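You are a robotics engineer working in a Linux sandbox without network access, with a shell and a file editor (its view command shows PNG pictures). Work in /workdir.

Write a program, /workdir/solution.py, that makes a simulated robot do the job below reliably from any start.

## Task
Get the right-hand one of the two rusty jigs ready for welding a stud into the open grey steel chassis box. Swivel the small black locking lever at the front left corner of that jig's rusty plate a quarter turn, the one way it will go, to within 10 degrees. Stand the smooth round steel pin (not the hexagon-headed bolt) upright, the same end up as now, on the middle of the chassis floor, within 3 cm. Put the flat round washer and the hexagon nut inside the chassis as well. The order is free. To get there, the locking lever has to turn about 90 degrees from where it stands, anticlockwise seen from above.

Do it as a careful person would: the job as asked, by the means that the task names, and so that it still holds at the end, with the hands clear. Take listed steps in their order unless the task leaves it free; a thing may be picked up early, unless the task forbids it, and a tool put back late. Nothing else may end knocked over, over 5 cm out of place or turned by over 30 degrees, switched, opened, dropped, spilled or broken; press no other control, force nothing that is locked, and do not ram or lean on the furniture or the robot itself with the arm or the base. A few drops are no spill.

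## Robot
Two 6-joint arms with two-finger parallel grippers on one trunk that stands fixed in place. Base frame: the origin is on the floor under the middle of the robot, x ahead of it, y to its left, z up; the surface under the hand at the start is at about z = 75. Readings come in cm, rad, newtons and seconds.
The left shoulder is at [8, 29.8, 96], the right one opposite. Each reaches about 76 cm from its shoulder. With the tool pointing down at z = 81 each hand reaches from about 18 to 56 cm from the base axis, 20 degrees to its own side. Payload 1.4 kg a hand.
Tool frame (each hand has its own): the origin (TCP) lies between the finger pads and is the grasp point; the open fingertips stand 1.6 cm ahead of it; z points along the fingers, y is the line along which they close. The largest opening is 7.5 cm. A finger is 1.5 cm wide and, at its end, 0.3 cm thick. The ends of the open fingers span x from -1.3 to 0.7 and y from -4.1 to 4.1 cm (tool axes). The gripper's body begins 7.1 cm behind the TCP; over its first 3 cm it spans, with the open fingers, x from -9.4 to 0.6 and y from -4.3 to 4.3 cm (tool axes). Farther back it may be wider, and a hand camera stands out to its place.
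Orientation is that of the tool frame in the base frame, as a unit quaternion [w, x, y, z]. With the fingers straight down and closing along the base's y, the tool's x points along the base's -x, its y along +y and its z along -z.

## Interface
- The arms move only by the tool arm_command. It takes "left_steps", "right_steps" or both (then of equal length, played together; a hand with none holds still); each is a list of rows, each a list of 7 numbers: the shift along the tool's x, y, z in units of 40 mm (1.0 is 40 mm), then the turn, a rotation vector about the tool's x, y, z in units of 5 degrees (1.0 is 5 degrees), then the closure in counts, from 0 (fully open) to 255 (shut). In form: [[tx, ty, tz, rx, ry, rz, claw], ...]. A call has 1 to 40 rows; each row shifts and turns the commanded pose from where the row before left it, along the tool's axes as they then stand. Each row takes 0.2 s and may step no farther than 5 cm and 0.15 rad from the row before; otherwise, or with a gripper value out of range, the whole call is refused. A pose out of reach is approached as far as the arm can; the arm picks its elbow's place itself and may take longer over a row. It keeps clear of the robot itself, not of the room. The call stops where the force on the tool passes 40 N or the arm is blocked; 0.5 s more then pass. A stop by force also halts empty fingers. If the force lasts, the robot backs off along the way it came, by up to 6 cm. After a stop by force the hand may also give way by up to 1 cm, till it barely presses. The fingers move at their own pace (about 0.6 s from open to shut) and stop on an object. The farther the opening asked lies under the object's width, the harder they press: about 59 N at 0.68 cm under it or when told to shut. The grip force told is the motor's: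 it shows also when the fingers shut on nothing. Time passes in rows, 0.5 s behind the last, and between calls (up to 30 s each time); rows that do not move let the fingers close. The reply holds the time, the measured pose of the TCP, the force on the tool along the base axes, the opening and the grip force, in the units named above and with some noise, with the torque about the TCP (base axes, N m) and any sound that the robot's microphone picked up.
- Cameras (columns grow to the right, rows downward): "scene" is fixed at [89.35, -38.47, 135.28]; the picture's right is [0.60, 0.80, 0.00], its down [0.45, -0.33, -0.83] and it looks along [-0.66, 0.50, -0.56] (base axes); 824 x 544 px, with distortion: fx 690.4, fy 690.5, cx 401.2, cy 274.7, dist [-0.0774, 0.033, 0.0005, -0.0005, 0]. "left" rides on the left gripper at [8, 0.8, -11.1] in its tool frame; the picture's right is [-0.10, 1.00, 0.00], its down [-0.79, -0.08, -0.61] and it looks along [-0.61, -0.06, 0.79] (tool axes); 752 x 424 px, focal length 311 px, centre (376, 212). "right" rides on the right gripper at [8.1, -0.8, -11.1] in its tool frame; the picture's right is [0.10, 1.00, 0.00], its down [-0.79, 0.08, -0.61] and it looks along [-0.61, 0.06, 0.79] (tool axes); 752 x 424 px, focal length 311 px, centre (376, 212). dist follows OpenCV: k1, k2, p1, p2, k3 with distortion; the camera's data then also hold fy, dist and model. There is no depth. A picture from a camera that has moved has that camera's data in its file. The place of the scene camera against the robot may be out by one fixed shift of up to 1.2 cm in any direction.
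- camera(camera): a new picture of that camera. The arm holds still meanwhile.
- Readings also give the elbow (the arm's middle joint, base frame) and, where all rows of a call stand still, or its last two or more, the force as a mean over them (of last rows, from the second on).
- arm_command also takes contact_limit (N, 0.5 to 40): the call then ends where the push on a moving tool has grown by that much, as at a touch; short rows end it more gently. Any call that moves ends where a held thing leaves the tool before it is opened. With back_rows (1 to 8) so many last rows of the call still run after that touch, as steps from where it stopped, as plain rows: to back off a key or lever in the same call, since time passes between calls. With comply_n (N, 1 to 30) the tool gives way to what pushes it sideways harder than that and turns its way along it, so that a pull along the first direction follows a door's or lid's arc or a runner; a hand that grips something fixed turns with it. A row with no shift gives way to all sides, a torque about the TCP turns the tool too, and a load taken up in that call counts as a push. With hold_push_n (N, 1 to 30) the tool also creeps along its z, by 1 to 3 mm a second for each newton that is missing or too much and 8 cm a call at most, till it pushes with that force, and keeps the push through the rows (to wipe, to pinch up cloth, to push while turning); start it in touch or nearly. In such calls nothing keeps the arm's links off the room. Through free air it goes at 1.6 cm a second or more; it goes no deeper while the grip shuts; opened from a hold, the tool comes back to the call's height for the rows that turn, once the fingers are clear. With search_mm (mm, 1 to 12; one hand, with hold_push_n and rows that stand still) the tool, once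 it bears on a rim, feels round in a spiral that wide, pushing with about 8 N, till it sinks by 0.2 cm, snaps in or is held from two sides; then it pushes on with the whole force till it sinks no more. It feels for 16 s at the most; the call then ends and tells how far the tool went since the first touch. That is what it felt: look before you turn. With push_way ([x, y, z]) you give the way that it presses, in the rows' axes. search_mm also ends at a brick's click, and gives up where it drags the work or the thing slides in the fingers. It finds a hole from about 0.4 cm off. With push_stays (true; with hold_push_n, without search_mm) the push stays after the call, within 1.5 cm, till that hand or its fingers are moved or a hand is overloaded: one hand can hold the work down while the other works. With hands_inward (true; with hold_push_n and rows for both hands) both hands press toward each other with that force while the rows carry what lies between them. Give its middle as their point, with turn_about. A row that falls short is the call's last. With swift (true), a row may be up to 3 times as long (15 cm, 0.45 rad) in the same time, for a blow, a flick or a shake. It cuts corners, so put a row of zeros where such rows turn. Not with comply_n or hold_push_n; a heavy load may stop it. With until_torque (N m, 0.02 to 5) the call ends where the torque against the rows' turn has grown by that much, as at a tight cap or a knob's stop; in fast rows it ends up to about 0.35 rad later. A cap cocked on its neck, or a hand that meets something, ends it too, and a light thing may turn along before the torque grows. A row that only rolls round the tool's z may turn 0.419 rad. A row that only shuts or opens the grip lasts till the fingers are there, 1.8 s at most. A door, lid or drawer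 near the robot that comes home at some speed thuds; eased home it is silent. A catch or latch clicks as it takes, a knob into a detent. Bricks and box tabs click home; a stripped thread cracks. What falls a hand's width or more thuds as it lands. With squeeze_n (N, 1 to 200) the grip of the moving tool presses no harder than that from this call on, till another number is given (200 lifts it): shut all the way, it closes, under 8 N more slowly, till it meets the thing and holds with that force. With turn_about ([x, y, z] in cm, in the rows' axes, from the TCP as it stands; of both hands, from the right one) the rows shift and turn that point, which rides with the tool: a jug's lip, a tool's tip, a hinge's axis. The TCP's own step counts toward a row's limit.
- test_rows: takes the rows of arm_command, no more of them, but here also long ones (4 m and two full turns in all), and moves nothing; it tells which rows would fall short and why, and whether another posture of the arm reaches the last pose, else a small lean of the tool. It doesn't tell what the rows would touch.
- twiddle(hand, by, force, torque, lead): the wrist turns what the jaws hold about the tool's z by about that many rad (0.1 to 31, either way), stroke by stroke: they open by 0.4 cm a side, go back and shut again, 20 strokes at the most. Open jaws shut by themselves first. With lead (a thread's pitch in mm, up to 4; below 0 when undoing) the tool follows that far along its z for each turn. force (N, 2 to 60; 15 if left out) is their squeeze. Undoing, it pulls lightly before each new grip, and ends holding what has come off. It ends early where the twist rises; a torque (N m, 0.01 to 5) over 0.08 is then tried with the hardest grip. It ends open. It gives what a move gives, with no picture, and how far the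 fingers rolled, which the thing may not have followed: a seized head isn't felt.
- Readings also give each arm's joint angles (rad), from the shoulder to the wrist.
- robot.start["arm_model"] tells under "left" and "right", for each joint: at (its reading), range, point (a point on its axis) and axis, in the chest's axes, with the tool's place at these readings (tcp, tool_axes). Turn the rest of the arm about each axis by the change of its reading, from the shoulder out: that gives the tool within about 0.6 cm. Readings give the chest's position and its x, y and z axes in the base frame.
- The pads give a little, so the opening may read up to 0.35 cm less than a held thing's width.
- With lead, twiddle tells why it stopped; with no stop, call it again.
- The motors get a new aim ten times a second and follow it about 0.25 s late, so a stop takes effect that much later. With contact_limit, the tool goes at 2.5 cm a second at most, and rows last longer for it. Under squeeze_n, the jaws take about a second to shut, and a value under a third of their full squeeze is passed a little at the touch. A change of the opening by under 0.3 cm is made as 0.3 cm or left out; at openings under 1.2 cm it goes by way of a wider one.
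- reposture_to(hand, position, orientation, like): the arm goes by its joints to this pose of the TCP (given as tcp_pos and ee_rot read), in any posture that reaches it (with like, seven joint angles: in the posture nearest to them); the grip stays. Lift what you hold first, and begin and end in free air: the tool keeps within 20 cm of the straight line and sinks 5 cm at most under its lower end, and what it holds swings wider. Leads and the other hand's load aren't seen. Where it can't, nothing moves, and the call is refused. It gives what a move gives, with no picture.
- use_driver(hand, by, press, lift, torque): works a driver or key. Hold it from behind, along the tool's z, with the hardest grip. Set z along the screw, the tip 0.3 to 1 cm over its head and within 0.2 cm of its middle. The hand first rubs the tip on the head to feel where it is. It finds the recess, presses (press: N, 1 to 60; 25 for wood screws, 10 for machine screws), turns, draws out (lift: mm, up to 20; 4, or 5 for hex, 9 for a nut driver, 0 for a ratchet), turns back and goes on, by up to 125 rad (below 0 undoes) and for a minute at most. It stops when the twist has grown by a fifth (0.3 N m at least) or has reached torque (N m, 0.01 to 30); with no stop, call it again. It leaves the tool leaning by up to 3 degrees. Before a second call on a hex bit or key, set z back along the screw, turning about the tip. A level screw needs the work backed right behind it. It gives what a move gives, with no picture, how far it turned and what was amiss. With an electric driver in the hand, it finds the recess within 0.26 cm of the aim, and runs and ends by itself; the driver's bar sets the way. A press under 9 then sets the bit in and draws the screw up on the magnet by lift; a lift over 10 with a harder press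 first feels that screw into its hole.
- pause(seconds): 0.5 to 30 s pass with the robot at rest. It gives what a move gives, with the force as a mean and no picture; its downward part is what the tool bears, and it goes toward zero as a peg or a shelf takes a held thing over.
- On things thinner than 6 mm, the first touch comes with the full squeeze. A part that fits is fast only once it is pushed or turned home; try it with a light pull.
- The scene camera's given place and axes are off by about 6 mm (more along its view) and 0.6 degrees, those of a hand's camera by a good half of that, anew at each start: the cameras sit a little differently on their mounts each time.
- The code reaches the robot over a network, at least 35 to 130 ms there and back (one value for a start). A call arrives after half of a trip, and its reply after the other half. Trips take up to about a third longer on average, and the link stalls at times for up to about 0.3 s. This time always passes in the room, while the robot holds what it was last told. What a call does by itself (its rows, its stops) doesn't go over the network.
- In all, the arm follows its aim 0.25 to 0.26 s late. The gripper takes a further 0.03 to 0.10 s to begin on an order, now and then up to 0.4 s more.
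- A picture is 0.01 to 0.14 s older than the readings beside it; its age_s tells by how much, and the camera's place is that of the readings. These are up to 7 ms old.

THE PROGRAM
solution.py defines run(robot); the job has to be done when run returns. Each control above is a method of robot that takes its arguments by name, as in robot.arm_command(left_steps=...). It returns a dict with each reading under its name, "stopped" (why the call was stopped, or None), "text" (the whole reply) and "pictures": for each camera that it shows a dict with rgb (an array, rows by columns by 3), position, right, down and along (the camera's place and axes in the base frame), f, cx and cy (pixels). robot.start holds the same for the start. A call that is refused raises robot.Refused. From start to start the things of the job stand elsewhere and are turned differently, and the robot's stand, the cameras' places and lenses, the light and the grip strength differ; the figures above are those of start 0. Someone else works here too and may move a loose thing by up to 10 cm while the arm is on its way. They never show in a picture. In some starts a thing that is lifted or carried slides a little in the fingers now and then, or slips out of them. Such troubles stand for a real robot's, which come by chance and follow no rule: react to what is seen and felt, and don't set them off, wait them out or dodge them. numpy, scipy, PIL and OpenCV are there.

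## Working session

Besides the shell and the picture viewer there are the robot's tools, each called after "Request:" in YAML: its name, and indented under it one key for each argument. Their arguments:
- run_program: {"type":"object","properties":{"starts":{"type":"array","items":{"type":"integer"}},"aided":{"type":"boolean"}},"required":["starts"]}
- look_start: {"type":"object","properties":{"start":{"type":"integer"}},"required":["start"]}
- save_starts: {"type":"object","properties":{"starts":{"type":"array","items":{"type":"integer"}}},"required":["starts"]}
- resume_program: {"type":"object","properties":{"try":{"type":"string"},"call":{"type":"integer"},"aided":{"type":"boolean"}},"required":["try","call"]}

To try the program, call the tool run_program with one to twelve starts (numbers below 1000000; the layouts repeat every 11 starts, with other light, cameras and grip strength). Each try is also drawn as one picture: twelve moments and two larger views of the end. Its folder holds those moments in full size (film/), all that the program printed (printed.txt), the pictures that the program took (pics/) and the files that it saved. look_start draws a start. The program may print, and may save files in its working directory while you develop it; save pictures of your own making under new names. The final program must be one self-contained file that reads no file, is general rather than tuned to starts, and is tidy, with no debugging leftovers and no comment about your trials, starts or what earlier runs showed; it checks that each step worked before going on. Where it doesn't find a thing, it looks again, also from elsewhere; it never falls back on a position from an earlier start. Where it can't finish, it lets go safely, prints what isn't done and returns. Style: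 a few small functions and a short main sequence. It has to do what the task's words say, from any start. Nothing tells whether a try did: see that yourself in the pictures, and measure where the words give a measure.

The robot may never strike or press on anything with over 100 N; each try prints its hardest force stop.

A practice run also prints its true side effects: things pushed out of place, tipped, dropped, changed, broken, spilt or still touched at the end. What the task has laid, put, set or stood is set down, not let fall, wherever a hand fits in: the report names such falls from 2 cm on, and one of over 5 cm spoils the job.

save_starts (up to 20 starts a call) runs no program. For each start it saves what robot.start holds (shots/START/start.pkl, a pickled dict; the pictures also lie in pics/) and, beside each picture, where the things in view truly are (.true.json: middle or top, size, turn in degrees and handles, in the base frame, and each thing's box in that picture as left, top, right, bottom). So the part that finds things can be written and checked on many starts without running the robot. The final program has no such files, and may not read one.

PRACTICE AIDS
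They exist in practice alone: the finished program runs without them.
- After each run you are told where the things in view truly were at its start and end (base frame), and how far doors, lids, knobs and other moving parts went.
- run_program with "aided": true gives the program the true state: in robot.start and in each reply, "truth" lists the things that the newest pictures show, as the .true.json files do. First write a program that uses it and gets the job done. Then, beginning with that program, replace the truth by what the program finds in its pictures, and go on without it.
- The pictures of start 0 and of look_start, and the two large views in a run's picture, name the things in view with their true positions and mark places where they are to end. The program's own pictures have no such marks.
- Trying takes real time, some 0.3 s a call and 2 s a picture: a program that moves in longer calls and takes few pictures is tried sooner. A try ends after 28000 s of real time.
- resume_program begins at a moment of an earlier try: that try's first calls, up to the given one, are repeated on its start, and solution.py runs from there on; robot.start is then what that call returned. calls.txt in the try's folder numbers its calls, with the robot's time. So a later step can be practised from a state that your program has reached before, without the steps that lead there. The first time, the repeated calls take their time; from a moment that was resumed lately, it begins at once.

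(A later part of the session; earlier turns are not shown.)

Request:
run_program:
  starts: [242,243,244,245,246,248,249,250,251,252]

```text
start 242: the program ran to its end; ended at 542 s after 276 calls; force stops 0; side effects: none; picture: runs/045_start242/film.png
truly, at the start (base frame, cm): locking lever middle [34.8, 13.1, 82.6], turned to 0.0 degrees (shut 0.0, open 90.0); stop pin middle [29.0, 9.2, 77.9], turned 123.0 degrees; steel chassis middle [49.5, -1.5, 84.6], turned -90.0 degrees; washer middle [28.9, 35.1, 75.1], turned -120.0 degrees; nut middle [26.5, 21.3, 75.4], turned 113.0 degrees; right swing clamp arm middle [47.6, -22.4, 90.5], turned to 0.0 degrees (shut 0.0, open 90.0); right swing clamp rod middle [51.6, -22.4, 87.3], slid to 0.0 (shut 0.0, open 1.2); air tube offcut middle [44.2, -38.8, 75.3], turned -90.0 degrees; start box lead middle [26.5, -31.0, 74.4]; steel strip middle [55.4, -36.7, 75.1], turned -72.0 degrees; left swing clamp arm middle [48.5, 20.0, 91.7], turned to 0.0 degrees (shut 0.0, open 90.0); red start button middle [51.1, -49.2, 82.8], slid to -0.0 (shut 0.0, open 0.4); left swing clamp rod middle [46.2, 20.0, 87.5], slid to 0.0 (shut 0.0, open 3.0); start button box middle [50.4, -48.5, 78.9], turned -48.0 degrees; bolt middle [28.0, -6.2, 75.9], turned -90.0 degrees; foot switch middle [33.6, 54.6, 79.3], turned -90.0 degrees
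truly, at the end (base frame, cm): locking lever middle [34.0, 12.3, 82.6], turned to 90.0 degrees (shut 0.0, open 90.0); stop pin middle [49.5, -1.7, 83.1], turned 145.0 degrees; steel chassis middle [49.5, -1.5, 84.6], turned -90.0 degrees; washer middle [46.9, 9.1, 80.3], turned -33.0 degrees; nut middle [46.9, 5.4, 80.6], turned -180.0 degrees; start box lead middle [26.5, -31.0, 74.4]; right swing clamp arm middle [47.6, -22.4, 90.5], turned to 0.0 degrees (shut 0.0, open 90.0); left swing clamp rod middle [46.2, 20.0, 87.5], slid to 0.0 (shut 0.0, open 3.0); left swing clamp arm middle [48.5, 20.0, 91.7], turned to 0.0 degrees (shut 0.0, open 90.0); bolt middle [28.0, -6.2, 75.9], turned -90.0 degrees; right swing clamp rod middle [51.6, -22.4, 87.3], slid to 0.0 (shut 0.0, open 1.2); foot switch middle [33.6, 54.6, 79.3], turned -90.0 degrees; pedal lead middle [25.6, 38.9, 66.1]; air tube offcut middle [44.2, -38.8, 75.3], turned -90.0 degrees; rear jig near clamp rod middle [52.9, 52.1, 88.3], slid to 0.0 (shut 0.0, open 2.5); rear jig near clamp arm middle [52.9, 54.4, 92.7], turned to 0.0 degrees (shut 0.0, open 90.0)
truly, parts that move: locking lever turns from 0 (shut) to 90 (open) degrees: 0 at the start, 0 to 90 on the way, 90 at the end; right swing clamp arm turns from 0 (shut) to 90 (open) degrees: 0 at the start, 0 to 0 on the way, 0 at the end; right swing clamp rod slides from 0 (shut) to 12 (open) mm: 0 at the start, 0 to 0 on the way, 0 at the end; left swing clamp arm turns from 0 (shut) to 90 (open) degrees: 0 at the start, 0 to 0 on the way, 0 at the end; red start button slides from 0 (shut) to 4 (open) mm: -0 at the start, -0 to -0 on the way, -0 at the end; left swing clamp rod slides from 0 (shut) to 30 (open) mm: 0 at the start, 0 to 0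 on the way, 0 at the end; rear jig near clamp rod slides from 0 (shut) to 25 (open) mm: 0 at the start, 0 to 0 on the way, 0 at the end; rear jig near clamp arm turns from 0 (shut) to 90 (open) degrees: 0 at the start, 0 to 0 on the way, 0 at the end
The jig is ready.

start 243: the program ran to its end; ended at 551 s after 272 calls; force stops 0; side effects: none; picture: runs/045_start243/film.png
truly, at the start (base frame, cm): locking lever middle [34.8, 8.1, 82.6], turned to 0.0 degrees (shut 0.0, open 90.0); stop pin middle [31.2, -4.1, 77.9], turned 66.0 degrees; steel chassis middle [49.5, -6.5, 84.6], turned -90.0 degrees; washer middle [33.5, 27.6, 75.1], turned 77.0 degrees; nut middle [26.0, -12.8, 75.4], turned -55.0 degrees; left swing clamp rod middle [46.2, 15.0, 87.5], slid to 0.0 (shut 0.0, open 3.0); left swing clamp arm middle [48.5, 15.0, 91.7], turned to 0.0 degrees (shut 0.0, open 90.0); rear jig near clamp rod middle [52.9, 47.1, 88.3], slid to 0.0 (shut 0.0, open 2.5); foot switch middle [33.6, 49.6, 79.3], turned -90.0 degrees; rear jig near clamp arm middle [52.9, 49.4, 92.7], turned to 0.0 degrees (shut 0.0, open 90.0); pedal lead middle [25.6, 33.9, 66.1]; bolt middle [28.0, -19.3, 75.9], turned -90.0 degrees; right swing clamp arm middle [47.6, -27.4, 90.5], turned to 0.0 degrees (shut 0.0, open 90.0); right swing clamp rod middle [51.6, -27.4, 87.3], slid to 0.0 (shut 0.0, open 1.2); start box lead middle [26.5, -36.0, 74.4]; earth lead middle [25.9, -0.9, 67.6]
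truly, at the end (base frame, cm): locking lever middle [34.0, 7.3, 82.6], turned to 90.0 degrees (shut 0.0, open 90.0); stop pin middle [49.9, -6.3, 83.1], turned 77.0 degrees; steel chassis middle [49.5, -6.5, 84.6], turned -90.0 degrees; washer middle [46.9, 0.5, 80.3], turned -22.0 degrees; nut middle [47.0, -13.5, 80.6], turned -119.0 degrees; start box lead middle [26.5, -36.0, 74.4]; bolt middle [28.0, -19.3, 75.9], turned -90.0 degrees; right swing clamp arm middle [47.6, -27.4, 90.5], turned to 0.0 degrees (shut 0.0, open 90.0); left swing clamp rod middle [46.2, 15.0, 87.5], slid to 0.0 (shut 0.0, open 3.0); foot switch middle [33.6, 49.6, 79.3], turned -90.0 degrees; left swing clamp arm middle [48.5, 15.0, 91.7], turned to 0.0 degrees (shut 0.0, open 90.0); right swing clamp rod middle [51.6, -27.4, 87.3], slid to 0.0 (shut 0.0, open 1.2); pedal lead middle [25.6, 33.9, 66.1]; air tube offcut middle [44.1, -43.8, 75.3], turned -90.0 degrees; rear jig near clamp arm middle [52.9, 49.4, 92.7], turned to 0.0 degrees (shut 0.0, open 90.0); rear jig near clamp rod middle [52.9, 47.1, 88.3], slid to 0.0 (shut 0.0, open 2.5)
truly, parts that move: locking lever turns from 0 (shut) to 90 (open) degrees: 0 at the start, 0 to 90 on the way, 90 at the end; left swing clamp rod slides from 0 (shut) to 30 (open) mm: 0 at the start, 0 to 0 on the way, 0 at the end; left swing clamp arm turns from 0 (shut) to 90 (open) degrees: 0 at the start, 0 to 0 on the way, 0 at the end; rear jig near clamp rod slides from 0 (shut) to 25 (open) mm: 0 at the start, 0 to 0 on the way, 0 at the end; rear jig near clamp arm turns from 0 (shut) to 90 (open) degrees: 0 at the start, 0 to 0 on the way, 0 at the end; right swing clamp arm turns from 0 (shut) to 90 (open) degrees: 0 at the start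, 0 to 0 on the way, 0 at the end; right swing clamp rod slides from 0 (shut) to 12 (open) mm: 0 at the start, 0 to 0 on the way, 0 at the end; red start button slides from 0 (shut) to 4 (open) mm: -0 at the start, -0 to -0 on the way, -0 at the end
The jig is ready.

start 244: the program ran to its end; ended at 525 s after 266 calls; force stops 0; side effects: none; picture: runs/045_start244/film.png
truly, at the start (base frame, cm): locking lever middle [34.8, 13.1, 82.6], turned to 0.0 degrees (shut 0.0, open 90.0); stop pin middle [28.5, -8.9, 77.9], turned -62.0 degrees; steel chassis middle [49.5, -1.5, 84.6], turned -90.0 degrees; washer middle [39.1, 31.0, 75.1], turned 103.0 degrees; nut middle [27.4, -2.9, 75.4], turned 147.0 degrees; right swing clamp arm middle [47.6, -22.4, 90.5], turned to 0.0 degrees (shut 0.0, open 90.0); right swing clamp rod middle [51.6, -22.4, 87.3], slid to 0.0 (shut 0.0, open 1.2); air tube offcut middle [44.2, -38.8, 75.3], turned -90.0 degrees; start box lead middle [26.5, -31.0, 74.4]; steel strip middle [55.4, -36.7, 75.1], turned -72.0 degrees; bolt middle [28.0, -15.7, 75.9], turned -90.0 degrees; red start button middle [51.1, -49.2, 82.8], slid to -0.0 (shut 0.0, open 0.4); start button box middle [50.4, -48.5, 78.9], turned -48.0 degrees; foot switch middle [33.6, 54.6, 79.3], turned -90.0 degrees; rear jig near clamp arm middle [52.9, 54.4, 92.7], turned to 0.0 degrees (shut 0.0, open 90.0); rear jig near clamp rod middle [52.9, 52.1, 88.3], slid to 0.0 (shut 0.0, open 2.5)
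truly, at the end (base frame, cm): locking lever middle [34.0, 12.3, 82.6], turned to 90.0 degrees (shut 0.0, open 90.0); stop pin middle [49.9, -1.0, 83.1], turned -85.0 degrees; steel chassis middle [49.5, -1.5, 84.6], turned -90.0 degrees; washer middle [47.0, 9.7, 80.3], turned 13.0 degrees; nut middle [47.5, -8.6, 80.6], turned 60.0 degrees; start box lead middle [26.5, -31.0, 74.4]; bolt middle [28.0, -15.7, 75.9], turned -90.0 degrees; right swing clamp arm middle [47.6, -22.4, 90.5], turned to 0.0 degrees (shut 0.0, open 90.0); left swing clamp rod middle [46.2, 20.0, 87.5], slid to 0.0 (shut 0.0, open 3.0); left swing clamp arm middle [48.5, 20.0, 91.7], turned to 0.0 degrees (shut 0.0, open 90.0); foot switch middle [33.6, 54.6, 79.3], turned -90.0 degrees; right swing clamp rod middle [51.6, -22.4, 87.3], slid to 0.0 (shut 0.0, open 1.2); pedal lead middle [25.6, 38.9, 66.1]; air tube offcut middle [44.2, -38.8, 75.3], turned -90.0 degrees; red start button middle [51.1, -49.2, 82.8], slid to -0.0 (shut 0.0, open 0.4); rear jig near clamp rod middle [52.9, 52.1, 88.3], slid to 0.0 (shut 0.0, open 2.5)
truly, parts that move: locking lever turns from 0 (shut) to 90 (open) degrees: 0 at the start, 0 to 90 on the way, 90 at the end; right swing clamp arm turns from 0 (shut) to 90 (open) degrees: 0 at the start, 0 to 0 on the way, 0 at the end; right swing clamp rod slides from 0 (shut) to 12 (open) mm: 0 at the start, 0 to 0 on the way, 0 at the end; red start button slides from 0 (shut) to 4 (open) mm: -0 at the start, -0 to -0 on the way, -0 at the end; rear jig near clamp arm turns from 0 (shut) to 90 (open) degrees: 0 at the start, 0 to 0 on the way, 0 at the end; rear jig near clamp rod slides from 0 (shut) to 25 (open) mm: 0 at the start, 0 to 0 on the way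, 0 at the end; left swing clamp rod slides from 0 (shut) to 30 (open) mm: 0 at the start, 0 to 0 on the way, 0 at the end; left swing clamp arm turns from 0 (shut) to 90 (open) degrees: 0 at the start, 0 to 0 on the way, 0 at the end
The jig is ready.

start 245: the program ran to its end; ended at 545 s after 277 calls; force stops 0; side effects: none; picture: runs/045_start245/film.png
truly, at the start (base frame, cm): locking lever middle [34.8, 8.1, 82.6], turned to 0.0 degrees (shut 0.0, open 90.0); stop pin middle [32.1, -5.0, 77.9], turned 115.0 degrees; steel chassis middle [49.5, -6.5, 84.6], turned -90.0 degrees; washer middle [27.1, 23.1, 75.1], turned -127.0 degrees; nut middle [27.5, 10.7, 75.4], turned 34.0 degrees; start box lead middle [26.5, -36.0, 74.4]; right swing clamp arm middle [47.6, -27.4, 90.5], turned to 0.0 degrees (shut 0.0, open 90.0); right swing clamp rod middle [51.6, -27.4, 87.3], slid to 0.0 (shut 0.0, open 1.2); bolt middle [28.0, -11.8, 75.9], turned -90.0 degrees; air tube offcut middle [44.2, -43.8, 75.3], turned -90.0 degrees; left swing clamp arm middle [48.5, 15.0, 91.7], turned to 0.0 degrees (shut 0.0, open 90.0); left swing clamp rod middle [46.2, 15.0, 87.5], slid to 0.0 (shut 0.0, open 3.0); steel strip middle [55.4, -41.7, 75.1], turned -72.0 degrees; red start button middle [51.1, -54.2, 82.8], slid to -0.0 (shut 0.0, open 0.4); start button box middle [50.4, -53.5, 78.9], turned -48.0 degrees; earth lead middle [25.9, -0.9, 67.6]
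truly, at the end (base frame, cm): locking lever middle [34.0, 7.3, 82.6], turned to 90.0 degrees (shut 0.0, open 90.0); stop pin middle [49.6, -6.4, 83.1], turned 149.0 degrees; steel chassis middle [49.5, -6.5, 84.6], turned -90.0 degrees; washer middle [47.0, 4.6, 80.3], turned -152.0 degrees; nut middle [47.1, 0.6, 80.6], turned 120.0 degrees; start box lead middle [26.5, -36.0, 74.4]; right swing clamp arm middle [47.6, -27.4, 90.5], turned to 0.0 degrees (shut 0.0, open 90.0); bolt middle [28.0, -11.8, 75.9], turned -90.0 degrees; foot switch middle [33.6, 49.6, 79.3], turned -90.0 degrees; left swing clamp rod middle [46.2, 15.0, 87.5], slid to 0.0 (shut 0.0, open 3.0); left swing clamp arm middle [48.5, 15.0, 91.7], turned to 0.0 degrees (shut 0.0, open 90.0); right swing clamp rod middle [51.6, -27.4, 87.3], slid to 0.0 (shut 0.0, open 1.2); pedal lead middle [25.6, 33.9, 66.1]; air tube offcut middle [44.2, -43.8, 75.3], turned -90.0 degrees; rear jig near clamp arm middle [52.9, 49.4, 92.7], turned to 0.0 degrees (shut 0.0, open 90.0); rear jig near clamp rod middle [52.9, 47.1, 88.3], slid to 0.0 (shut 0.0, open 2.5)
truly, parts that move: locking lever turns from 0 (shut) to 90 (open) degrees: 0 at the start, 0 to 90 on the way, 90 at the end; right swing clamp arm turns from 0 (shut) to 90 (open) degrees: 0 at the start, 0 to 0 on the way, 0 at the end; right swing clamp rod slides from 0 (shut) to 12 (open) mm: 0 at the start, 0 to 0 on the way, 0 at the end; left swing clamp arm turns from 0 (shut) to 90 (open) degrees: 0 at the start, 0 to 0 on the way, 0 at the end; left swing clamp rod slides from 0 (shut) to 30 (open) mm: 0 at the start, 0 to 0 on the way, 0 at the end; red start button slides from 0 (shut) to 4 (open) mm: -0 at the start, -0 to -0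 on the way, -0 at the end; rear jig near clamp rod slides from 0 (shut) to 25 (open) mm: 0 at the start, 0 to 0 on the way, 0 at the end; rear jig near clamp arm turns from 0 (shut) to 90 (open) degrees: 0 at the start, 0 to 0 on the way, 0 at the end
The jig is ready.

start 246: the program ran to its end; ended at 543 s after 284 calls; force stops 0; side effects: none; picture: runs/045_start246/film.png
truly, at the start (base frame, cm): locking lever middle [34.8, 8.1, 82.6], turned to 0.0 degrees (shut 0.0, open 90.0); stop pin middle [31.5, -17.1, 77.9], turned -53.0 degrees; steel chassis middle [49.5, -6.5, 84.6], turned -90.0 degrees; washer middle [29.3, 18.9, 75.1], turned -90.0 degrees; nut middle [25.2, 14.7, 75.4], turned 57.0 degrees; start box lead middle [26.5, -36.0, 74.4]; left swing clamp rod middle [46.2, 15.0, 87.5], slid to 0.0 (shut 0.0, open 3.0); right swing clamp arm middle [47.6, -27.4, 90.5], turned to 0.0 degrees (shut 0.0, open 90.0); left swing clamp arm middle [48.5, 15.0, 91.7], turned to 0.0 degrees (shut 0.0, open 90.0); bolt middle [28.0, -14.5, 75.9], turned -90.0 degrees; right swing clamp rod middle [51.6, -27.4, 87.3], slid to 0.0 (shut 0.0, open 1.2); rear jig near clamp rod middle [52.9, 47.1, 88.3], slid to 0.0 (shut 0.0, open 2.5); foot switch middle [33.6, 49.6, 79.3], turned -90.0 degrees; air tube offcut middle [44.2, -43.8, 75.3], turned -90.0 degrees; rear jig near clamp arm middle [52.9, 49.4, 92.7], turned to 0.0 degrees (shut 0.0, open 90.0); pedal lead middle [25.6, 33.9, 66.1]
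truly, at the end (base frame, cm): locking lever middle [34.0, 7.3, 82.6], turned to 90.0 degrees (shut 0.0, open 90.0); stop pin middle [50.0, -6.4, 83.1], turned -30.0 degrees; steel chassis middle [49.5, -6.5, 84.6], turned -90.0 degrees; washer middle [46.9, 4.5, 80.3], turned -87.0 degrees; nut middle [47.1, 0.4, 80.6], turned 110.0 degrees; start box lead middle [26.5, -36.0, 74.4]; right swing clamp arm middle [47.6, -27.4, 90.5], turned to 0.0 degrees (shut 0.0, open 90.0); bolt middle [28.0, -14.5, 75.9], turned -90.0 degrees; foot switch middle [33.6, 49.6, 79.3], turned -90.0 degrees; left swing clamp rod middle [46.2, 15.0, 87.5], slid to 0.0 (shut 0.0, open 3.0); left swing clamp arm middle [48.5, 15.0, 91.7], turned to 0.0 degrees (shut 0.0, open 90.0); pedal lead middle [25.6, 33.9, 66.1]; right swing clamp rod middle [51.6, -27.4, 87.3], slid to 0.0 (shut 0.0, open 1.2); air tube offcut middle [44.2, -43.8, 75.3], turned -90.0 degrees; rear jig near clamp rod middle [52.9, 47.1, 88.3], slid to 0.0 (shut 0.0, open 2.5); rear jig near clamp arm middle [52.9, 49.4, 92.7], turned to 0.0 degrees (shut 0.0, open 90.0)
truly, parts that move: locking lever turns from 0 (shut) to 90 (open) degrees: 0 at the start, 0 to 90 on the way, 90 at the end; left swing clamp rod slides from 0 (shut) to 30 (open) mm: 0 at the start, 0 to 0 on the way, 0 at the end; right swing clamp arm turns from 0 (shut) to 90 (open) degrees: 0 at the start, 0 to 0 on the way, 0 at the end; left swing clamp arm turns from 0 (shut) to 90 (open) degrees: 0 at the start, 0 to 0 on the way, 0 at the end; right swing clamp rod slides from 0 (shut) to 12 (open) mm: 0 at the start, 0 to 0 on the way, 0 at the end; rear jig near clamp rod slides from 0 (shut) to 25 (open) mm: 0 at the start, 0 to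 0 on the way, 0 at the end; rear jig near clamp arm turns from 0 (shut) to 90 (open) degrees: 0 at the start, 0 to 0 on the way, 0 at the end; red start button slides from 0 (shut) to 4 (open) mm: -0 at the start, -0 to -0 on the way, -0 at the end
The jig is ready.

start 248: the program ran to its end; ended at 662 s after 330 calls; force stops 0; side effects: none; picture: runs/045_start248/film.png
truly, at the start (base frame, cm): locking lever middle [34.8, 13.1, 82.6], turned to 0.0 degrees (shut 0.0, open 90.0); stop pin middle [28.0, 14.7, 77.9], turned 160.0 degrees; steel chassis middle [49.5, -1.5, 84.6], turned -90.0 degrees; washer middle [25.7, 28.7, 75.1], turned 54.0 degrees; nut middle [27.1, 19.8, 75.4], turned 113.0 degrees; right swing clamp arm middle [47.6, -22.4, 90.5], turned to 0.0 degrees (shut 0.0, open 90.0); right swing clamp rod middle [51.6, -22.4, 87.3], slid to 0.0 (shut 0.0, open 1.2); air tube offcut middle [44.2, -38.8, 75.3], turned -90.0 degrees; start box lead middle [26.5, -31.0, 74.4]; steel strip middle [55.4, -36.7, 75.1], turned -72.0 degrees; red start button middle [51.1, -49.2, 82.8], slid to -0.0 (shut 0.0, open 0.4); left swing clamp arm middle [48.5, 20.0, 91.7], turned to 0.0 degrees (shut 0.0, open 90.0); left swing clamp rod middle [46.2, 20.0, 87.5], slid to 0.0 (shut 0.0, open 3.0); start button box middle [50.4, -48.5, 78.9], turned -48.0 degrees; bolt middle [28.0, 1.0, 75.9], turned -90.0 degrees; hammer middle [47.8, -72.0, 76.5], turned -105.0 degrees
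truly, at the end (base frame, cm): locking lever middle [34.0, 12.3, 82.6], turned to 90.0 degrees (shut 0.0, open 90.0); stop pin middle [49.8, -1.8, 83.1], turned -156.0 degrees; steel chassis middle [49.5, -1.5, 84.6], turned -90.0 degrees; washer middle [47.1, 9.3, 80.3], turned -6.0 degrees; nut middle [46.8, 5.7, 80.6], turned -121.0 degrees; start box lead middle [26.5, -31.0, 74.4]; right swing clamp arm middle [47.6, -22.4, 90.5], turned to 0.0 degrees (shut 0.0, open 90.0); left swing clamp rod middle [46.2, 20.0, 87.5], slid to 0.0 (shut 0.0, open 3.0); left swing clamp arm middle [48.5, 20.0, 91.7], turned to 0.0 degrees (shut 0.0, open 90.0); right swing clamp rod middle [51.6, -22.4, 87.3], slid to 0.0 (shut 0.0, open 1.2); pedal lead middle [25.6, 38.9, 66.1]; air tube offcut middle [44.2, -38.8, 75.3], turned -90.0 degrees; bolt middle [28.0, 1.0, 75.9], turned -90.0 degrees; red start button middle [51.1, -49.2, 82.8], slid to -0.0 (shut 0.0, open 0.4); start button box middle [50.4, -48.5, 78.9], turned -48.0 degrees; earth lead middle [25.9, 4.1, 67.6]
truly, parts that move: locking lever turns from 0 (shut) to 90 (open) degrees: 0 at the start, 0 to 90 on the way, 90 at the end; right swing clamp arm turns from 0 (shut) to 90 (open) degrees: 0 at the start, 0 to 0 on the way, 0 at the end; right swing clamp rod slides from 0 (shut) to 12 (open) mm: 0 at the start, 0 to 0 on the way, 0 at the end; red start button slides from 0 (shut) to 4 (open) mm: -0 at the start, -0 to -0 on the way, -0 at the end; left swing clamp arm turns from 0 (shut) to 90 (open) degrees: 0 at the start, 0 to 0 on the way, 0 at the end; left swing clamp rod slides from 0 (shut) to 30 (open) mm: 0 at the start, 0 to 0 on the way, 0 at the end; rear jig near clamp rod slides from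 0 (shut) to 25 (open) mm: 0 at the start, 0 to 0 on the way, 0 at the end; rear jig near clamp arm turns from 0 (shut) to 90 (open) degrees: 0 at the start, 0 to 0 on the way, 0 at the end
the nut is no longer where it was
The jig is ready.

start 249: the program ran to its end; ended at 663 s after 342 calls; force stops 0; side effects: none; picture: runs/045_start249/film.png
truly, at the start (base frame, cm): locking lever middle [34.8, 8.1, 82.6], turned to 0.0 degrees (shut 0.0, open 90.0); stop pin middle [32.6, -11.9, 77.9], turned 155.0 degrees; steel chassis middle [53.1, -4.8, 84.6], turned -72.0 degrees; washer middle [26.5, 25.2, 75.1], turned 120.0 degrees; nut middle [29.5, 5.0, 75.4], turned -33.0 degrees; start box lead middle [26.5, -36.0, 74.4]; left swing clamp rod middle [46.2, 15.0, 87.5], slid to 0.0 (shut 0.0, open 3.0); right swing clamp arm middle [47.6, -27.4, 90.5], turned to 0.0 degrees (shut 0.0, open 90.0); left swing clamp arm middle [48.5, 15.0, 91.7], turned to 0.0 degrees (shut 0.0, open 90.0); right swing clamp rod middle [51.6, -27.4, 87.3], slid to 0.0 (shut 0.0, open 1.2); rear jig near clamp rod middle [52.9, 47.1, 88.3], slid to 0.0 (shut 0.0, open 2.5); bolt middle [28.0, -13.2, 75.9], turned -90.0 degrees; foot switch middle [33.6, 49.6, 79.3], turned -90.0 degrees; air tube offcut middle [44.2, -43.8, 75.3], turned -90.0 degrees; rear jig near clamp arm middle [52.9, 49.4, 92.7], turned to 0.0 degrees (shut 0.0, open 90.0); pedal lead middle [25.6, 33.9, 66.1]
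truly, at the end (base frame, cm): locking lever middle [34.0, 7.3, 82.6], turned to 90.0 degrees (shut 0.0, open 90.0); stop pin middle [53.4, -4.8, 83.1], turned 149.0 degrees; steel chassis middle [53.1, -4.8, 84.6], turned -72.0 degrees; washer middle [47.3, 5.0, 80.3], turned -173.0 degrees; nut middle [53.3, -12.3, 80.6], turned -100.0 degrees; start box lead middle [26.5, -36.0, 74.4]; right swing clamp arm middle [47.6, -27.4, 90.5], turned to 0.0 degrees (shut 0.0, open 90.0); bolt middle [28.0, -13.2, 75.9], turned -90.0 degrees; left swing clamp rod middle [46.2, 15.0, 87.5], slid to 0.0 (shut 0.0, open 3.0); foot switch middle [33.6, 49.6, 79.3], turned -90.0 degrees; left swing clamp arm middle [48.5, 15.0, 91.7], turned to 0.0 degrees (shut 0.0, open 90.0); right swing clamp rod middle [51.6, -27.4, 87.3], slid to 0.0 (shut 0.0, open 1.2); pedal lead middle [25.6, 33.9, 66.1]; air tube offcut middle [44.2, -43.8, 75.3], turned -90.0 degrees; rear jig near clamp rod middle [52.9, 47.1, 88.3], slid to 0.0 (shut 0.0, open 2.5); rear jig near clamp arm middle [52.9, 49.4, 92.7], turned to 0.0 degrees (shut 0.0, open 90.0)
truly, parts that move: locking lever turns from 0 (shut) to 90 (open) degrees: 0 at the start, 0 to 90 on the way, 90 at the end; left swing clamp rod slides from 0 (shut) to 30 (open) mm: 0 at the start, 0 to 0 on the way, 0 at the end; right swing clamp arm turns from 0 (shut) to 90 (open) degrees: 0 at the start, 0 to 0 on the way, 0 at the end; left swing clamp arm turns from 0 (shut) to 90 (open) degrees: 0 at the start, 0 to 0 on the way, 0 at the end; right swing clamp rod slides from 0 (shut) to 12 (open) mm: 0 at the start, 0 to 0 on the way, 0 at the end; rear jig near clamp rod slides from 0 (shut) to 25 (open) mm: 0 at the start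, 0 to 0 on the way, 0 at the end; rear jig near clamp arm turns from 0 (shut) to 90 (open) degrees: 0 at the start, 0 to 0 on the way, 0 at the end; red start button slides from 0 (shut) to 4 (open) mm: -0 at the start, -0 to -0 on the way, -0 at the end
the right arm was stopped: stopped in row 5 (right hand): the held thing left the tool; the commanded pose is now the measured one
The jig is ready.

start 250: the program ran to its end; ended at 750 s after 371 calls; force stops 0; side effects: none; picture: runs/045_start250/film.png
truly, at the start (base frame, cm): locking lever middle [34.8, 13.1, 82.6], turned to 0.0 degrees (shut 0.0, open 90.0); stop pin middle [29.5, 19.5, 77.9], turned 22.0 degrees; steel chassis middle [49.5, -1.5, 84.6], turned -90.0 degrees; washer middle [37.8, 33.7, 75.1], turned 135.0 degrees; nut middle [25.7, 23.9, 75.4], turned 82.0 degrees; right swing clamp arm middle [47.6, -22.4, 90.5], turned to 0.0 degrees (shut 0.0, open 90.0); right swing clamp rod middle [51.6, -22.4, 87.3], slid to 0.0 (shut 0.0, open 1.2); air tube offcut middle [44.2, -38.8, 75.3], turned -90.0 degrees; start box lead middle [26.5, -31.0, 74.4]; steel strip middle [55.4, -36.7, 75.1], turned -72.0 degrees; red start button middle [51.1, -49.2, 82.8], slid to -0.0 (shut 0.0, open 0.4); start button box middle [50.4, -48.5, 78.9], turned -48.0 degrees; left swing clamp arm middle [48.5, 20.0, 91.7], turned to 0.0 degrees (shut 0.0, open 90.0); left swing clamp rod middle [46.2, 20.0, 87.5], slid to 0.0 (shut 0.0, open 3.0); bolt middle [28.0, -2.9, 75.9], turned -90.0 degrees; foot switch middle [33.6, 54.6, 79.3], turned -90.0 degrees
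truly, at the end (base frame, cm): locking lever middle [34.0, 12.3, 82.6], turned to 90.0 degrees (shut 0.0, open 90.0); stop pin middle [49.7, -1.6, 83.1], turned 24.0 degrees; steel chassis middle [49.5, -1.5, 84.6], turned -90.0 degrees; washer middle [46.7, 9.7, 80.3], turned -172.0 degrees; nut middle [46.8, 5.8, 80.6], turned -180.0 degrees; start box lead middle [26.5, -31.0, 74.4]; right swing clamp arm middle [47.6, -22.4, 90.5], turned to 0.0 degrees (shut 0.0, open 90.0); left swing clamp rod middle [46.2, 20.0, 87.5], slid to 0.0 (shut 0.0, open 3.0); left swing clamp arm middle [48.5, 20.0, 91.7], turned to 0.0 degrees (shut 0.0, open 90.0); right swing clamp rod middle [51.6, -22.4, 87.3], slid to 0.0 (shut 0.0, open 1.2); foot switch middle [33.6, 54.6, 79.3], turned -90.0 degrees; pedal lead middle [25.6, 38.9, 66.1]; air tube offcut middle [44.2, -38.8, 75.3], turned -90.0 degrees; bolt middle [28.0, -2.9, 75.9], turned -90.0 degrees; red start button middle [51.1, -49.2, 82.8], slid to -0.0 (shut 0.0, open 0.4); earth lead middle [25.9, 4.1, 67.6]
truly, parts that move: locking lever turns from 0 (shut) to 90 (open) degrees: 0 at the start, 0 to 90 on the way, 90 at the end; right swing clamp arm turns from 0 (shut) to 90 (open) degrees: 0 at the start, 0 to 0 on the way, 0 at the end; right swing clamp rod slides from 0 (shut) to 12 (open) mm: 0 at the start, 0 to 0 on the way, 0 at the end; red start button slides from 0 (shut) to 4 (open) mm: -0 at the start, -0 to -0 on the way, -0 at the end; left swing clamp arm turns from 0 (shut) to 90 (open) degrees: 0 at the start, 0 to 0 on the way, 0 at the end; left swing clamp rod slides from 0 (shut) to 30 (open) mm: 0 at the start, 0 to 0 on the way, 0 at the end; rear jig near clamp rod slides from 0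 (shut) to 25 (open) mm: 0 at the start, 0 to 0 on the way, 0 at the end; rear jig near clamp arm turns from 0 (shut) to 90 (open) degrees: 0 at the start, 0 to 0 on the way, 0 at the end
the left arm was stopped: stopped in row 6 (left hand): the held thing left the tool; the commanded pose is now the measured one
the washer is no longer where it was
The jig is ready.

start 251: the simulator could not run this start; take another

start 252: the program ran to its end; ended at 538 s after 265 calls; force stops 0; side effects: none; picture: runs/045_start252/film.png
truly, at the start (base frame, cm): locking lever middle [29.8, 8.1, 82.6], turned to 0.0 degrees (shut 0.0, open 90.0); stop pin middle [24.4, 3.7, 77.9], turned 47.0 degrees; steel chassis middle [44.5, -6.5, 84.6], turned -90.0 degrees; washer middle [24.5, 29.1, 75.1], turned -157.0 degrees; nut middle [22.8, 14.9, 75.4], turned -169.0 degrees; right swing clamp arm middle [42.6, -27.4, 90.5], turned to 0.0 degrees (shut 0.0, open 90.0); right swing clamp rod middle [46.6, -27.4, 87.3], slid to 0.0 (shut 0.0, open 1.2); start box lead middle [21.5, -36.0, 74.4]; air tube offcut middle [39.2, -43.8, 75.3], turned -90.0 degrees; left swing clamp arm middle [43.5, 15.0, 91.7], turned to 0.0 degrees (shut 0.0, open 90.0); left swing clamp rod middle [41.2, 15.0, 87.5], slid to 0.0 (shut 0.0, open 3.0); steel strip middle [50.4, -41.7, 75.1], turned -72.0 degrees; bolt middle [23.0, -6.6, 75.9], turned -90.0 degrees; red start button middle [46.1, -54.2, 82.8], slid to -0.0 (shut 0.0, open 0.4); start button box middle [45.4, -53.5, 78.9], turned -48.0 degrees; earth lead middle [20.9, -0.9, 67.6]
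truly, at the end (base frame, cm): locking lever middle [29.0, 7.3, 82.6], turned to 90.0 degrees (shut 0.0, open 90.0); stop pin middle [44.6, -6.9, 83.1], turned -30.0 degrees; steel chassis middle [44.5, -6.5, 84.6], turned -90.0 degrees; washer middle [42.1, 4.6, 80.3], turned -136.0 degrees; nut middle [41.8, 0.9, 80.6], turned -74.0 degrees; right swing clamp arm middle [42.6, -27.4, 90.5], turned to 0.0 degrees (shut 0.0, open 90.0); start box lead middle [21.5, -36.0, 74.4]; left swing clamp rod middle [41.2, 15.0, 87.5], slid to 0.0 (shut 0.0, open 3.0); left swing clamp arm middle [43.5, 15.0, 91.7], turned to 0.0 degrees (shut 0.0, open 90.0); foot switch middle [28.6, 49.6, 79.3], turned -90.0 degrees; bolt middle [23.0, -6.6, 75.9], turned -90.0 degrees; pedal lead middle [20.6, 33.9, 66.1]; air tube offcut middle [39.2, -43.8, 75.3], turned -90.0 degrees; rear jig near clamp arm middle [47.9, 49.4, 92.7], turned to 0.0 degrees (shut 0.0, open 90.0); rear jig near clamp rod middle [47.9, 47.1, 88.3], slid to 0.0 (shut 0.0, open 2.5); red start button middle [46.1, -54.2, 82.8], slid to -0.0 (shut 0.0, open 0.4)
truly, parts that move: locking lever turns from 0 (shut) to 90 (open) degrees: 0 at the start, 0 to 90 on the way, 90 at the end; right swing clamp arm turns from 0 (shut) to 90 (open) degrees: 0 at the start, 0 to 0 on the way, 0 at the end; right swing clamp rod slides from 0 (shut) to 12 (open) mm: 0 at the start, 0 to 0 on the way, 0 at the end; left swing clamp arm turns from 0 (shut) to 90 (open) degrees: 0 at the start, 0 to 0 on the way, 0 at the end; left swing clamp rod slides from 0 (shut) to 30 (open) mm: 0 at the start, 0 to 0 on the way, 0 at the end; red start button slides from 0 (shut) to 4 (open) mm: -0 at the start, -0 to -0 on the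 way, -0 at the end; rear jig near clamp arm turns from 0 (shut) to 90 (open) degrees: 0 at the start, 0 to 0 on the way, 0 at the end; rear jig near clamp rod slides from 0 (shut) to 25 (open) mm: 0 at the start, 0 to 0 on the way, 0 at the end
The jig is ready.
```

```bash
cd /workdir; ls; cmp solution.py solution_v3.py && echo same; wc -l solution.py
```

```text
H.py
armlib.py
ba.py
cr.py
cr2.py
dev_collect.py
dev_wrap.py
ed.py
fallen.pkl
fl.py
kin.py
lg.sh
lib.py
ly.py
man.py
mk.sh
mont.py
moves.py
ortho.py
pics
rk.sh
runs
shots
solution.py
solution_v1.py
solution_v2.py
solution_v3.py
src
src_old
start0
t0.py
t1.py
t10.py
t11.py
t12.py
t13.py
t14.py
t15.py
t16.py
t17.py
t18.py
t19.py
t2.py
t20.py
t21.py
t22.py
t23.py
t24.py
t25.py
t26.py
t27.py
t28.py
t29.py
t3.py
t30.py
t31.py
t32.py
t33.py
t34.py
t35.py
t36.py
t37.py
t38.py
t39.py
t4.py
t40.py
t41.py
t42.py
t43.py
t5.py
t6.py
t7.py
t8.py
t9.py
v
vis.py
vis2.py
x1.py
x10.py
x11.py
x2.py
x3.py
x4.py
x5.py
x6.py
x7.py
x8.py
x9.py
zm.py
same
923 solution.py
```

Request:
run_program:
  starts: [262,273,255,260,265]

```text
start 262: the simulator could not run this start; take another

start 273: the program ran to its end; ended at 512 s after 261 calls; force stops 0; side effects: none; picture: runs/046_start273/film.png
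truly, at the start (base frame, cm): locking lever middle [29.8, 3.1, 82.6], turned to 0.0 degrees (shut 0.0, open 90.0); stop pin middle [20.3, -13.8, 77.9], turned 94.0 degrees; steel chassis middle [44.5, -11.5, 84.6], turned -90.0 degrees; washer middle [32.5, 25.1, 75.1], turned 140.0 degrees; nut middle [24.8, 12.0, 75.4], turned -18.0 degrees; rear jig near clamp arm middle [47.9, 44.4, 92.7], turned to 0.0 degrees (shut 0.0, open 90.0); left swing clamp arm middle [43.5, 10.0, 91.7], turned to 0.0 degrees (shut 0.0, open 90.0); left swing clamp rod middle [41.2, 10.0, 87.5], slid to 0.0 (shut 0.0, open 3.0); bolt middle [23.0, -19.4, 75.9], turned -90.0 degrees; foot switch middle [28.6, 44.6, 79.3], turned -90.0 degrees; right swing clamp arm middle [42.6, -32.4, 90.5], turned to 0.0 degrees (shut 0.0, open 90.0); right swing clamp rod middle [46.6, -32.4, 87.3], slid to 0.0 (shut 0.0, open 1.2); earth lead middle [20.9, -5.9, 67.6]; pedal lead middle [20.6, 28.9, 66.1]; start box lead middle [21.5, -41.0, 74.4]
truly, at the end (base frame, cm): locking lever middle [29.0, 2.3, 82.6], turned to 90.0 degrees (shut 0.0, open 90.0); stop pin middle [44.2, -11.5, 83.1], turned 146.0 degrees; steel chassis middle [44.5, -11.5, 84.6], turned -90.0 degrees; washer middle [42.1, -0.4, 80.3], turned 103.0 degrees; nut middle [41.8, -4.1, 80.6], turned 59.0 degrees; right swing clamp arm middle [42.6, -32.4, 90.5], turned to 0.0 degrees (shut 0.0, open 90.0); bolt middle [23.0, -19.4, 75.9], turned -90.0 degrees; foot switch middle [28.6, 44.6, 79.3], turned -90.0 degrees; start box lead middle [21.5, -41.0, 74.4]; right swing clamp rod middle [46.6, -32.4, 87.3], slid to 0.0 (shut 0.0, open 1.2); left swing clamp rod middle [41.2, 10.0, 87.5], slid to 0.0 (shut 0.0, open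 3.0); left swing clamp arm middle [43.5, 10.0, 91.7], turned to 0.0 degrees (shut 0.0, open 90.0); pedal lead middle [20.6, 28.9, 66.1]; air tube offcut middle [39.1, -48.8, 75.3], turned -90.0 degrees; earth lead middle [20.9, -5.9, 67.6]; steel strip middle [50.4, -46.7, 75.1], turned -72.0 degrees
truly, parts that move: locking lever turns from 0 (shut) to 90 (open) degrees: 0 at the start, 0 to 90 on the way, 90 at the end; rear jig near clamp arm turns from 0 (shut) to 90 (open) degrees: 0 at the start, 0 to 0 on the way, 0 at the end; left swing clamp arm turns from 0 (shut) to 90 (open) degrees: 0 at the start, 0 to 0 on the way, 0 at the end; left swing clamp rod slides from 0 (shut) to 30 (open) mm: 0 at the start, 0 to 0 on the way, 0 at the end; right swing clamp arm turns from 0 (shut) to 90 (open) degrees: 0 at the start, 0 to 0 on the way, 0 at the end; right swing clamp rod slides from 0 (shut) to 12 (open) mm: 0 at the start, 0 to 0 on the way, 0 at the end; rear jig near clamp rod slides from 0 (shut) to 25 (open) mm: 0 at the start, 0 to 0 on the way, 0 at the end; red start button slides from 0 (shut) to 4 (open) mm: -0 at the start, -0 to -0 on the way, -0 at the end
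The jig is ready.

start 255: the program ran to its end; ended at 882 s after 427 calls; force stops 0; side effects: none; picture: runs/046_start255/film.png
truly, at the start (base frame, cm): locking lever middle [34.8, 13.1, 82.6], turned to 0.0 degrees (shut 0.0, open 90.0); stop pin middle [28.5, -8.9, 77.9], turned -62.0 degrees; steel chassis middle [49.5, -1.5, 84.6], turned -90.0 degrees; washer middle [39.1, 31.0, 75.1], turned 103.0 degrees; nut middle [27.4, -2.9, 75.4], turned 147.0 degrees; right swing clamp arm middle [47.6, -22.4, 90.5], turned to 0.0 degrees (shut 0.0, open 90.0); air tube offcut middle [44.2, -38.8, 75.3], turned -90.0 degrees; start box lead middle [26.5, -31.0, 74.4]; steel strip middle [55.4, -36.7, 75.1], turned -72.0 degrees; bolt middle [28.0, -15.7, 75.9], turned -90.0 degrees; red start button middle [51.1, -49.2, 82.8], slid to -0.0 (shut 0.0, open 0.4); start button box middle [50.4, -48.5, 78.9], turned -48.0 degrees; foot switch middle [33.6, 54.6, 79.3], turned -90.0 degrees; rear jig near clamp arm middle [52.9, 54.4, 92.7], turned to 0.0 degrees (shut 0.0, open 90.0); rear jig near clamp rod middle [52.9, 52.1, 88.3], slid to 0.0 (shut 0.0, open 2.5); hammer middle [47.8, -72.0, 76.5], turned -105.0 degrees
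truly, at the end (base frame, cm): locking lever middle [34.0, 12.3, 82.6], turned to 90.0 degrees (shut 0.0, open 90.0); stop pin middle [50.0, -1.3, 83.1], turned -84.0 degrees; steel chassis middle [49.5, -1.5, 84.6], turned -90.0 degrees; washer middle [47.1, 9.2, 80.3], turned -35.0 degrees; nut middle [47.1, 5.8, 80.6], turned -129.0 degrees; start box lead middle [26.5, -31.0, 74.4]; bolt middle [28.0, -15.7, 75.9], turned -90.0 degrees; right swing clamp arm middle [47.6, -22.4, 90.5], turned to 0.0 degrees (shut 0.0, open 90.0); left swing clamp rod middle [46.2, 20.0, 87.5], slid to 0.0 (shut 0.0, open 3.0); left swing clamp arm middle [48.5, 20.0, 91.7], turned to 0.0 degrees (shut 0.0, open 90.0); foot switch middle [33.6, 54.6, 79.3], turned -90.0 degrees; right swing clamp rod middle [51.6, -22.4, 87.3], slid to 0.0 (shut 0.0, open 1.2); pedal lead middle [25.6, 38.9, 66.1]; air tube offcut middle [44.2, -38.8, 75.3], turned -90.0 degrees; red start button middle [51.1, -49.2, 82.8], slid to -0.0 (shut 0.0, open 0.4); rear jig near clamp rod middle [52.9, 52.1, 88.3], slid to 0.0 (shut 0.0, open 2.5)
truly, parts that move: locking lever turns from 0 (shut) to 90 (open) degrees: 0 at the start, 0 to 90 on the way, 90 at the end; right swing clamp arm turns from 0 (shut) to 90 (open) degrees: 0 at the start, 0 to 0 on the way, 0 at the end; red start button slides from 0 (shut) to 4 (open) mm: -0 at the start, -0 to -0 on the way, -0 at the end; rear jig near clamp arm turns from 0 (shut) to 90 (open) degrees: 0 at the start, 0 to 0 on the way, 0 at the end; rear jig near clamp rod slides from 0 (shut) to 25 (open) mm: 0 at the start, 0 to 0 on the way, 0 at the end; left swing clamp rod slides from 0 (shut) to 30 (open) mm: 0 at the start, 0 to 0 on the way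, 0 at the end; left swing clamp arm turns from 0 (shut) to 90 (open) degrees: 0 at the start, 0 to 0 on the way, 0 at the end; right swing clamp rod slides from 0 (shut) to 12 (open) mm: 0 at the start, 0 to 0 on the way, 0 at the end
the nut is no longer where it was
The jig is ready.

start 260: the program ran to its end; ended at 2004 s after 860 calls; force stops 0; side effects: none; picture: runs/046_start260/film.png
truly, at the start (base frame, cm): locking lever middle [34.8, 8.1, 82.6], turned to 0.0 degrees (shut 0.0, open 90.0); stop pin middle [32.6, -11.9, 77.9], turned 155.0 degrees; steel chassis middle [53.1, -4.8, 84.6], turned -72.0 degrees; washer middle [26.5, 25.2, 75.1], turned 120.0 degrees; nut middle [29.5, 5.0, 75.4], turned -33.0 degrees; start box lead middle [26.5, -36.0, 74.4]; left swing clamp rod middle [46.2, 15.0, 87.5], slid to 0.0 (shut 0.0, open 3.0); right swing clamp arm middle [47.6, -27.4, 90.5], turned to 0.0 degrees (shut 0.0, open 90.0); left swing clamp arm middle [48.5, 15.0, 91.7], turned to 0.0 degrees (shut 0.0, open 90.0); right swing clamp rod middle [51.6, -27.4, 87.3], slid to 0.0 (shut 0.0, open 1.2); rear jig near clamp rod middle [52.9, 47.1, 88.3], slid to 0.0 (shut 0.0, open 2.5); bolt middle [28.0, -13.2, 75.9], turned -90.0 degrees; foot switch middle [33.6, 49.6, 79.3], turned -90.0 degrees; air tube offcut middle [44.2, -43.8, 75.3], turned -90.0 degrees; rear jig near clamp arm middle [52.9, 49.4, 92.7], turned to 0.0 degrees (shut 0.0, open 90.0); pedal lead middle [25.6, 33.9, 66.1]
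truly, at the end (base frame, cm): locking lever middle [34.0, 7.3, 82.6], turned to 90.0 degrees (shut 0.0, open 90.0); stop pin middle [53.2, -5.0, 83.1], turned -177.0 degrees; steel chassis middle [53.1, -4.8, 84.6], turned -72.0 degrees; washer middle [47.2, 5.0, 80.3], turned -173.0 degrees; nut middle [35.2, 4.2, 75.4], turned -34.0 degrees; start box lead middle [26.5, -36.0, 74.4]; right swing clamp arm middle [47.6, -27.4, 90.5], turned to 0.0 degrees (shut 0.0, open 90.0); bolt middle [28.0, -13.2, 75.9], turned -90.0 degrees; foot switch middle [33.6, 49.6, 79.3], turned -90.0 degrees; left swing clamp rod middle [46.2, 15.0, 87.5], slid to 0.0 (shut 0.0, open 3.0); left swing clamp arm middle [48.5, 15.0, 91.7], turned to 0.0 degrees (shut 0.0, open 90.0); right swing clamp rod middle [51.6, -27.4, 87.3], slid to 0.0 (shut 0.0, open 1.2); pedal lead middle [25.6, 33.9, 66.1]; air tube offcut middle [44.2, -43.8, 75.3], turned -90.0 degrees; rear jig near clamp rod middle [52.9, 47.1, 88.3], slid to 0.0 (shut 0.0, open 2.5); rear jig near clamp arm middle [52.9, 49.4, 92.7], turned to 0.0 degrees (shut 0.0, open 90.0)
truly, parts that move: locking lever turns from 0 (shut) to 90 (open) degrees: 0 at the start, 0 to 90 on the way, 90 at the end; left swing clamp rod slides from 0 (shut) to 30 (open) mm: 0 at the start, 0 to 0 on the way, 0 at the end; right swing clamp arm turns from 0 (shut) to 90 (open) degrees: 0 at the start, 0 to 0 on the way, 0 at the end; left swing clamp arm turns from 0 (shut) to 90 (open) degrees: 0 at the start, 0 to 0 on the way, 0 at the end; right swing clamp rod slides from 0 (shut) to 12 (open) mm: 0 at the start, 0 to 0 on the way, 0 at the end; rear jig near clamp rod slides from 0 (shut) to 25 (open) mm: 0 at the start, 0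 to 0 on the way, 0 at the end; rear jig near clamp arm turns from 0 (shut) to 90 (open) degrees: 0 at the start, 0 to 0 on the way, 0 at the end; red start button slides from 0 (shut) to 4 (open) mm: -0 at the start, -0 to -0 on the way, -0 at the end
the nut is no longer where it was
neither hand can get at the nut
neither hand can get at the nut
neither hand can get at the nut
neither hand can get at the nut
neither hand can get at the nut
neither hand can get at the nut
neither hand can get at the nut
neither hand can get at the nut
neither hand can get at the nut
neither hand can get at the nut
neither hand can get at the nut
Not done: nut

start 265: the program ran to its end; ended at 552 s after 277 calls; force stops 0; side effects: none; picture: runs/046_start265/film.png
truly, at the start (base frame, cm): locking lever middle [34.8, 8.1, 82.6], turned to 0.0 degrees (shut 0.0, open 90.0); stop pin middle [31.2, -4.1, 77.9], turned 66.0 degrees; steel chassis middle [49.5, -6.5, 84.6], turned -90.0 degrees; washer middle [33.5, 27.6, 75.1], turned 77.0 degrees; nut middle [26.0, -12.8, 75.4], turned -55.0 degrees; left swing clamp arm middle [48.5, 15.0, 91.7], turned to 0.0 degrees (shut 0.0, open 90.0); left swing clamp rod middle [46.2, 15.0, 87.5], slid to 0.0 (shut 0.0, open 3.0); bolt middle [28.0, -19.3, 75.9], turned -90.0 degrees; right swing clamp arm middle [47.6, -27.4, 90.5], turned to 0.0 degrees (shut 0.0, open 90.0); right swing clamp rod middle [51.6, -27.4, 87.3], slid to 0.0 (shut 0.0, open 1.2); start box lead middle [26.5, -36.0, 74.4]; earth lead middle [25.9, -0.9, 67.6]; pedal lead middle [25.6, 33.9, 66.1]; foot switch middle [33.6, 49.6, 79.3], turned -90.0 degrees
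truly, at the end (base frame, cm): locking lever middle [34.0, 7.3, 82.6], turned to 90.0 degrees (shut 0.0, open 90.0); stop pin middle [49.9, -6.3, 83.1], turned 76.0 degrees; steel chassis middle [49.5, -6.5, 84.6], turned -90.0 degrees; washer middle [46.8, 0.6, 80.3], turned -19.0 degrees; nut middle [47.1, -13.5, 80.6], turned -120.0 degrees; start box lead middle [26.5, -36.0, 74.4]; bolt middle [28.0, -19.3, 75.9], turned -90.0 degrees; right swing clamp arm middle [47.6, -27.4, 90.5], turned to 0.0 degrees (shut 0.0, open 90.0); foot switch middle [33.6, 49.6, 79.3], turned -90.0 degrees; left swing clamp rod middle [46.2, 15.0, 87.5], slid to 0.0 (shut 0.0, open 3.0); left swing clamp arm middle [48.5, 15.0, 91.7], turned to 0.0 degrees (shut 0.0, open 90.0); right swing clamp rod middle [51.6, -27.4, 87.3], slid to 0.0 (shut 0.0, open 1.2); pedal lead middle [25.6, 33.9, 66.1]; air tube offcut middle [44.1, -43.8, 75.3], turned -90.0 degrees; red start button middle [51.1, -54.2, 82.8], slid to -0.0 (shut 0.0, open 0.4); earth lead middle [25.9, -0.9, 67.6]
truly, parts that move: locking lever turns from 0 (shut) to 90 (open) degrees: 0 at the start, 0 to 90 on the way, 90 at the end; left swing clamp arm turns from 0 (shut) to 90 (open) degrees: 0 at the start, 0 to 0 on the way, 0 at the end; left swing clamp rod slides from 0 (shut) to 30 (open) mm: 0 at the start, 0 to 0 on the way, 0 at the end; right swing clamp arm turns from 0 (shut) to 90 (open) degrees: 0 at the start, 0 to 0 on the way, 0 at the end; right swing clamp rod slides from 0 (shut) to 12 (open) mm: 0 at the start, 0 to 0 on the way, 0 at the end; rear jig near clamp arm turns from 0 (shut) to 90 (open) degrees: 0 at the start, 0 to 0 on the way, 0 at the end; rear jig near clamp rod slides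 from 0 (shut) to 25 (open) mm: 0 at the start, 0 to 0 on the way, 0 at the end; red start button slides from 0 (shut) to 4 (open) mm: -0 at the start, -0 to -0 on the way, -0 at the end
The jig is ready.
```

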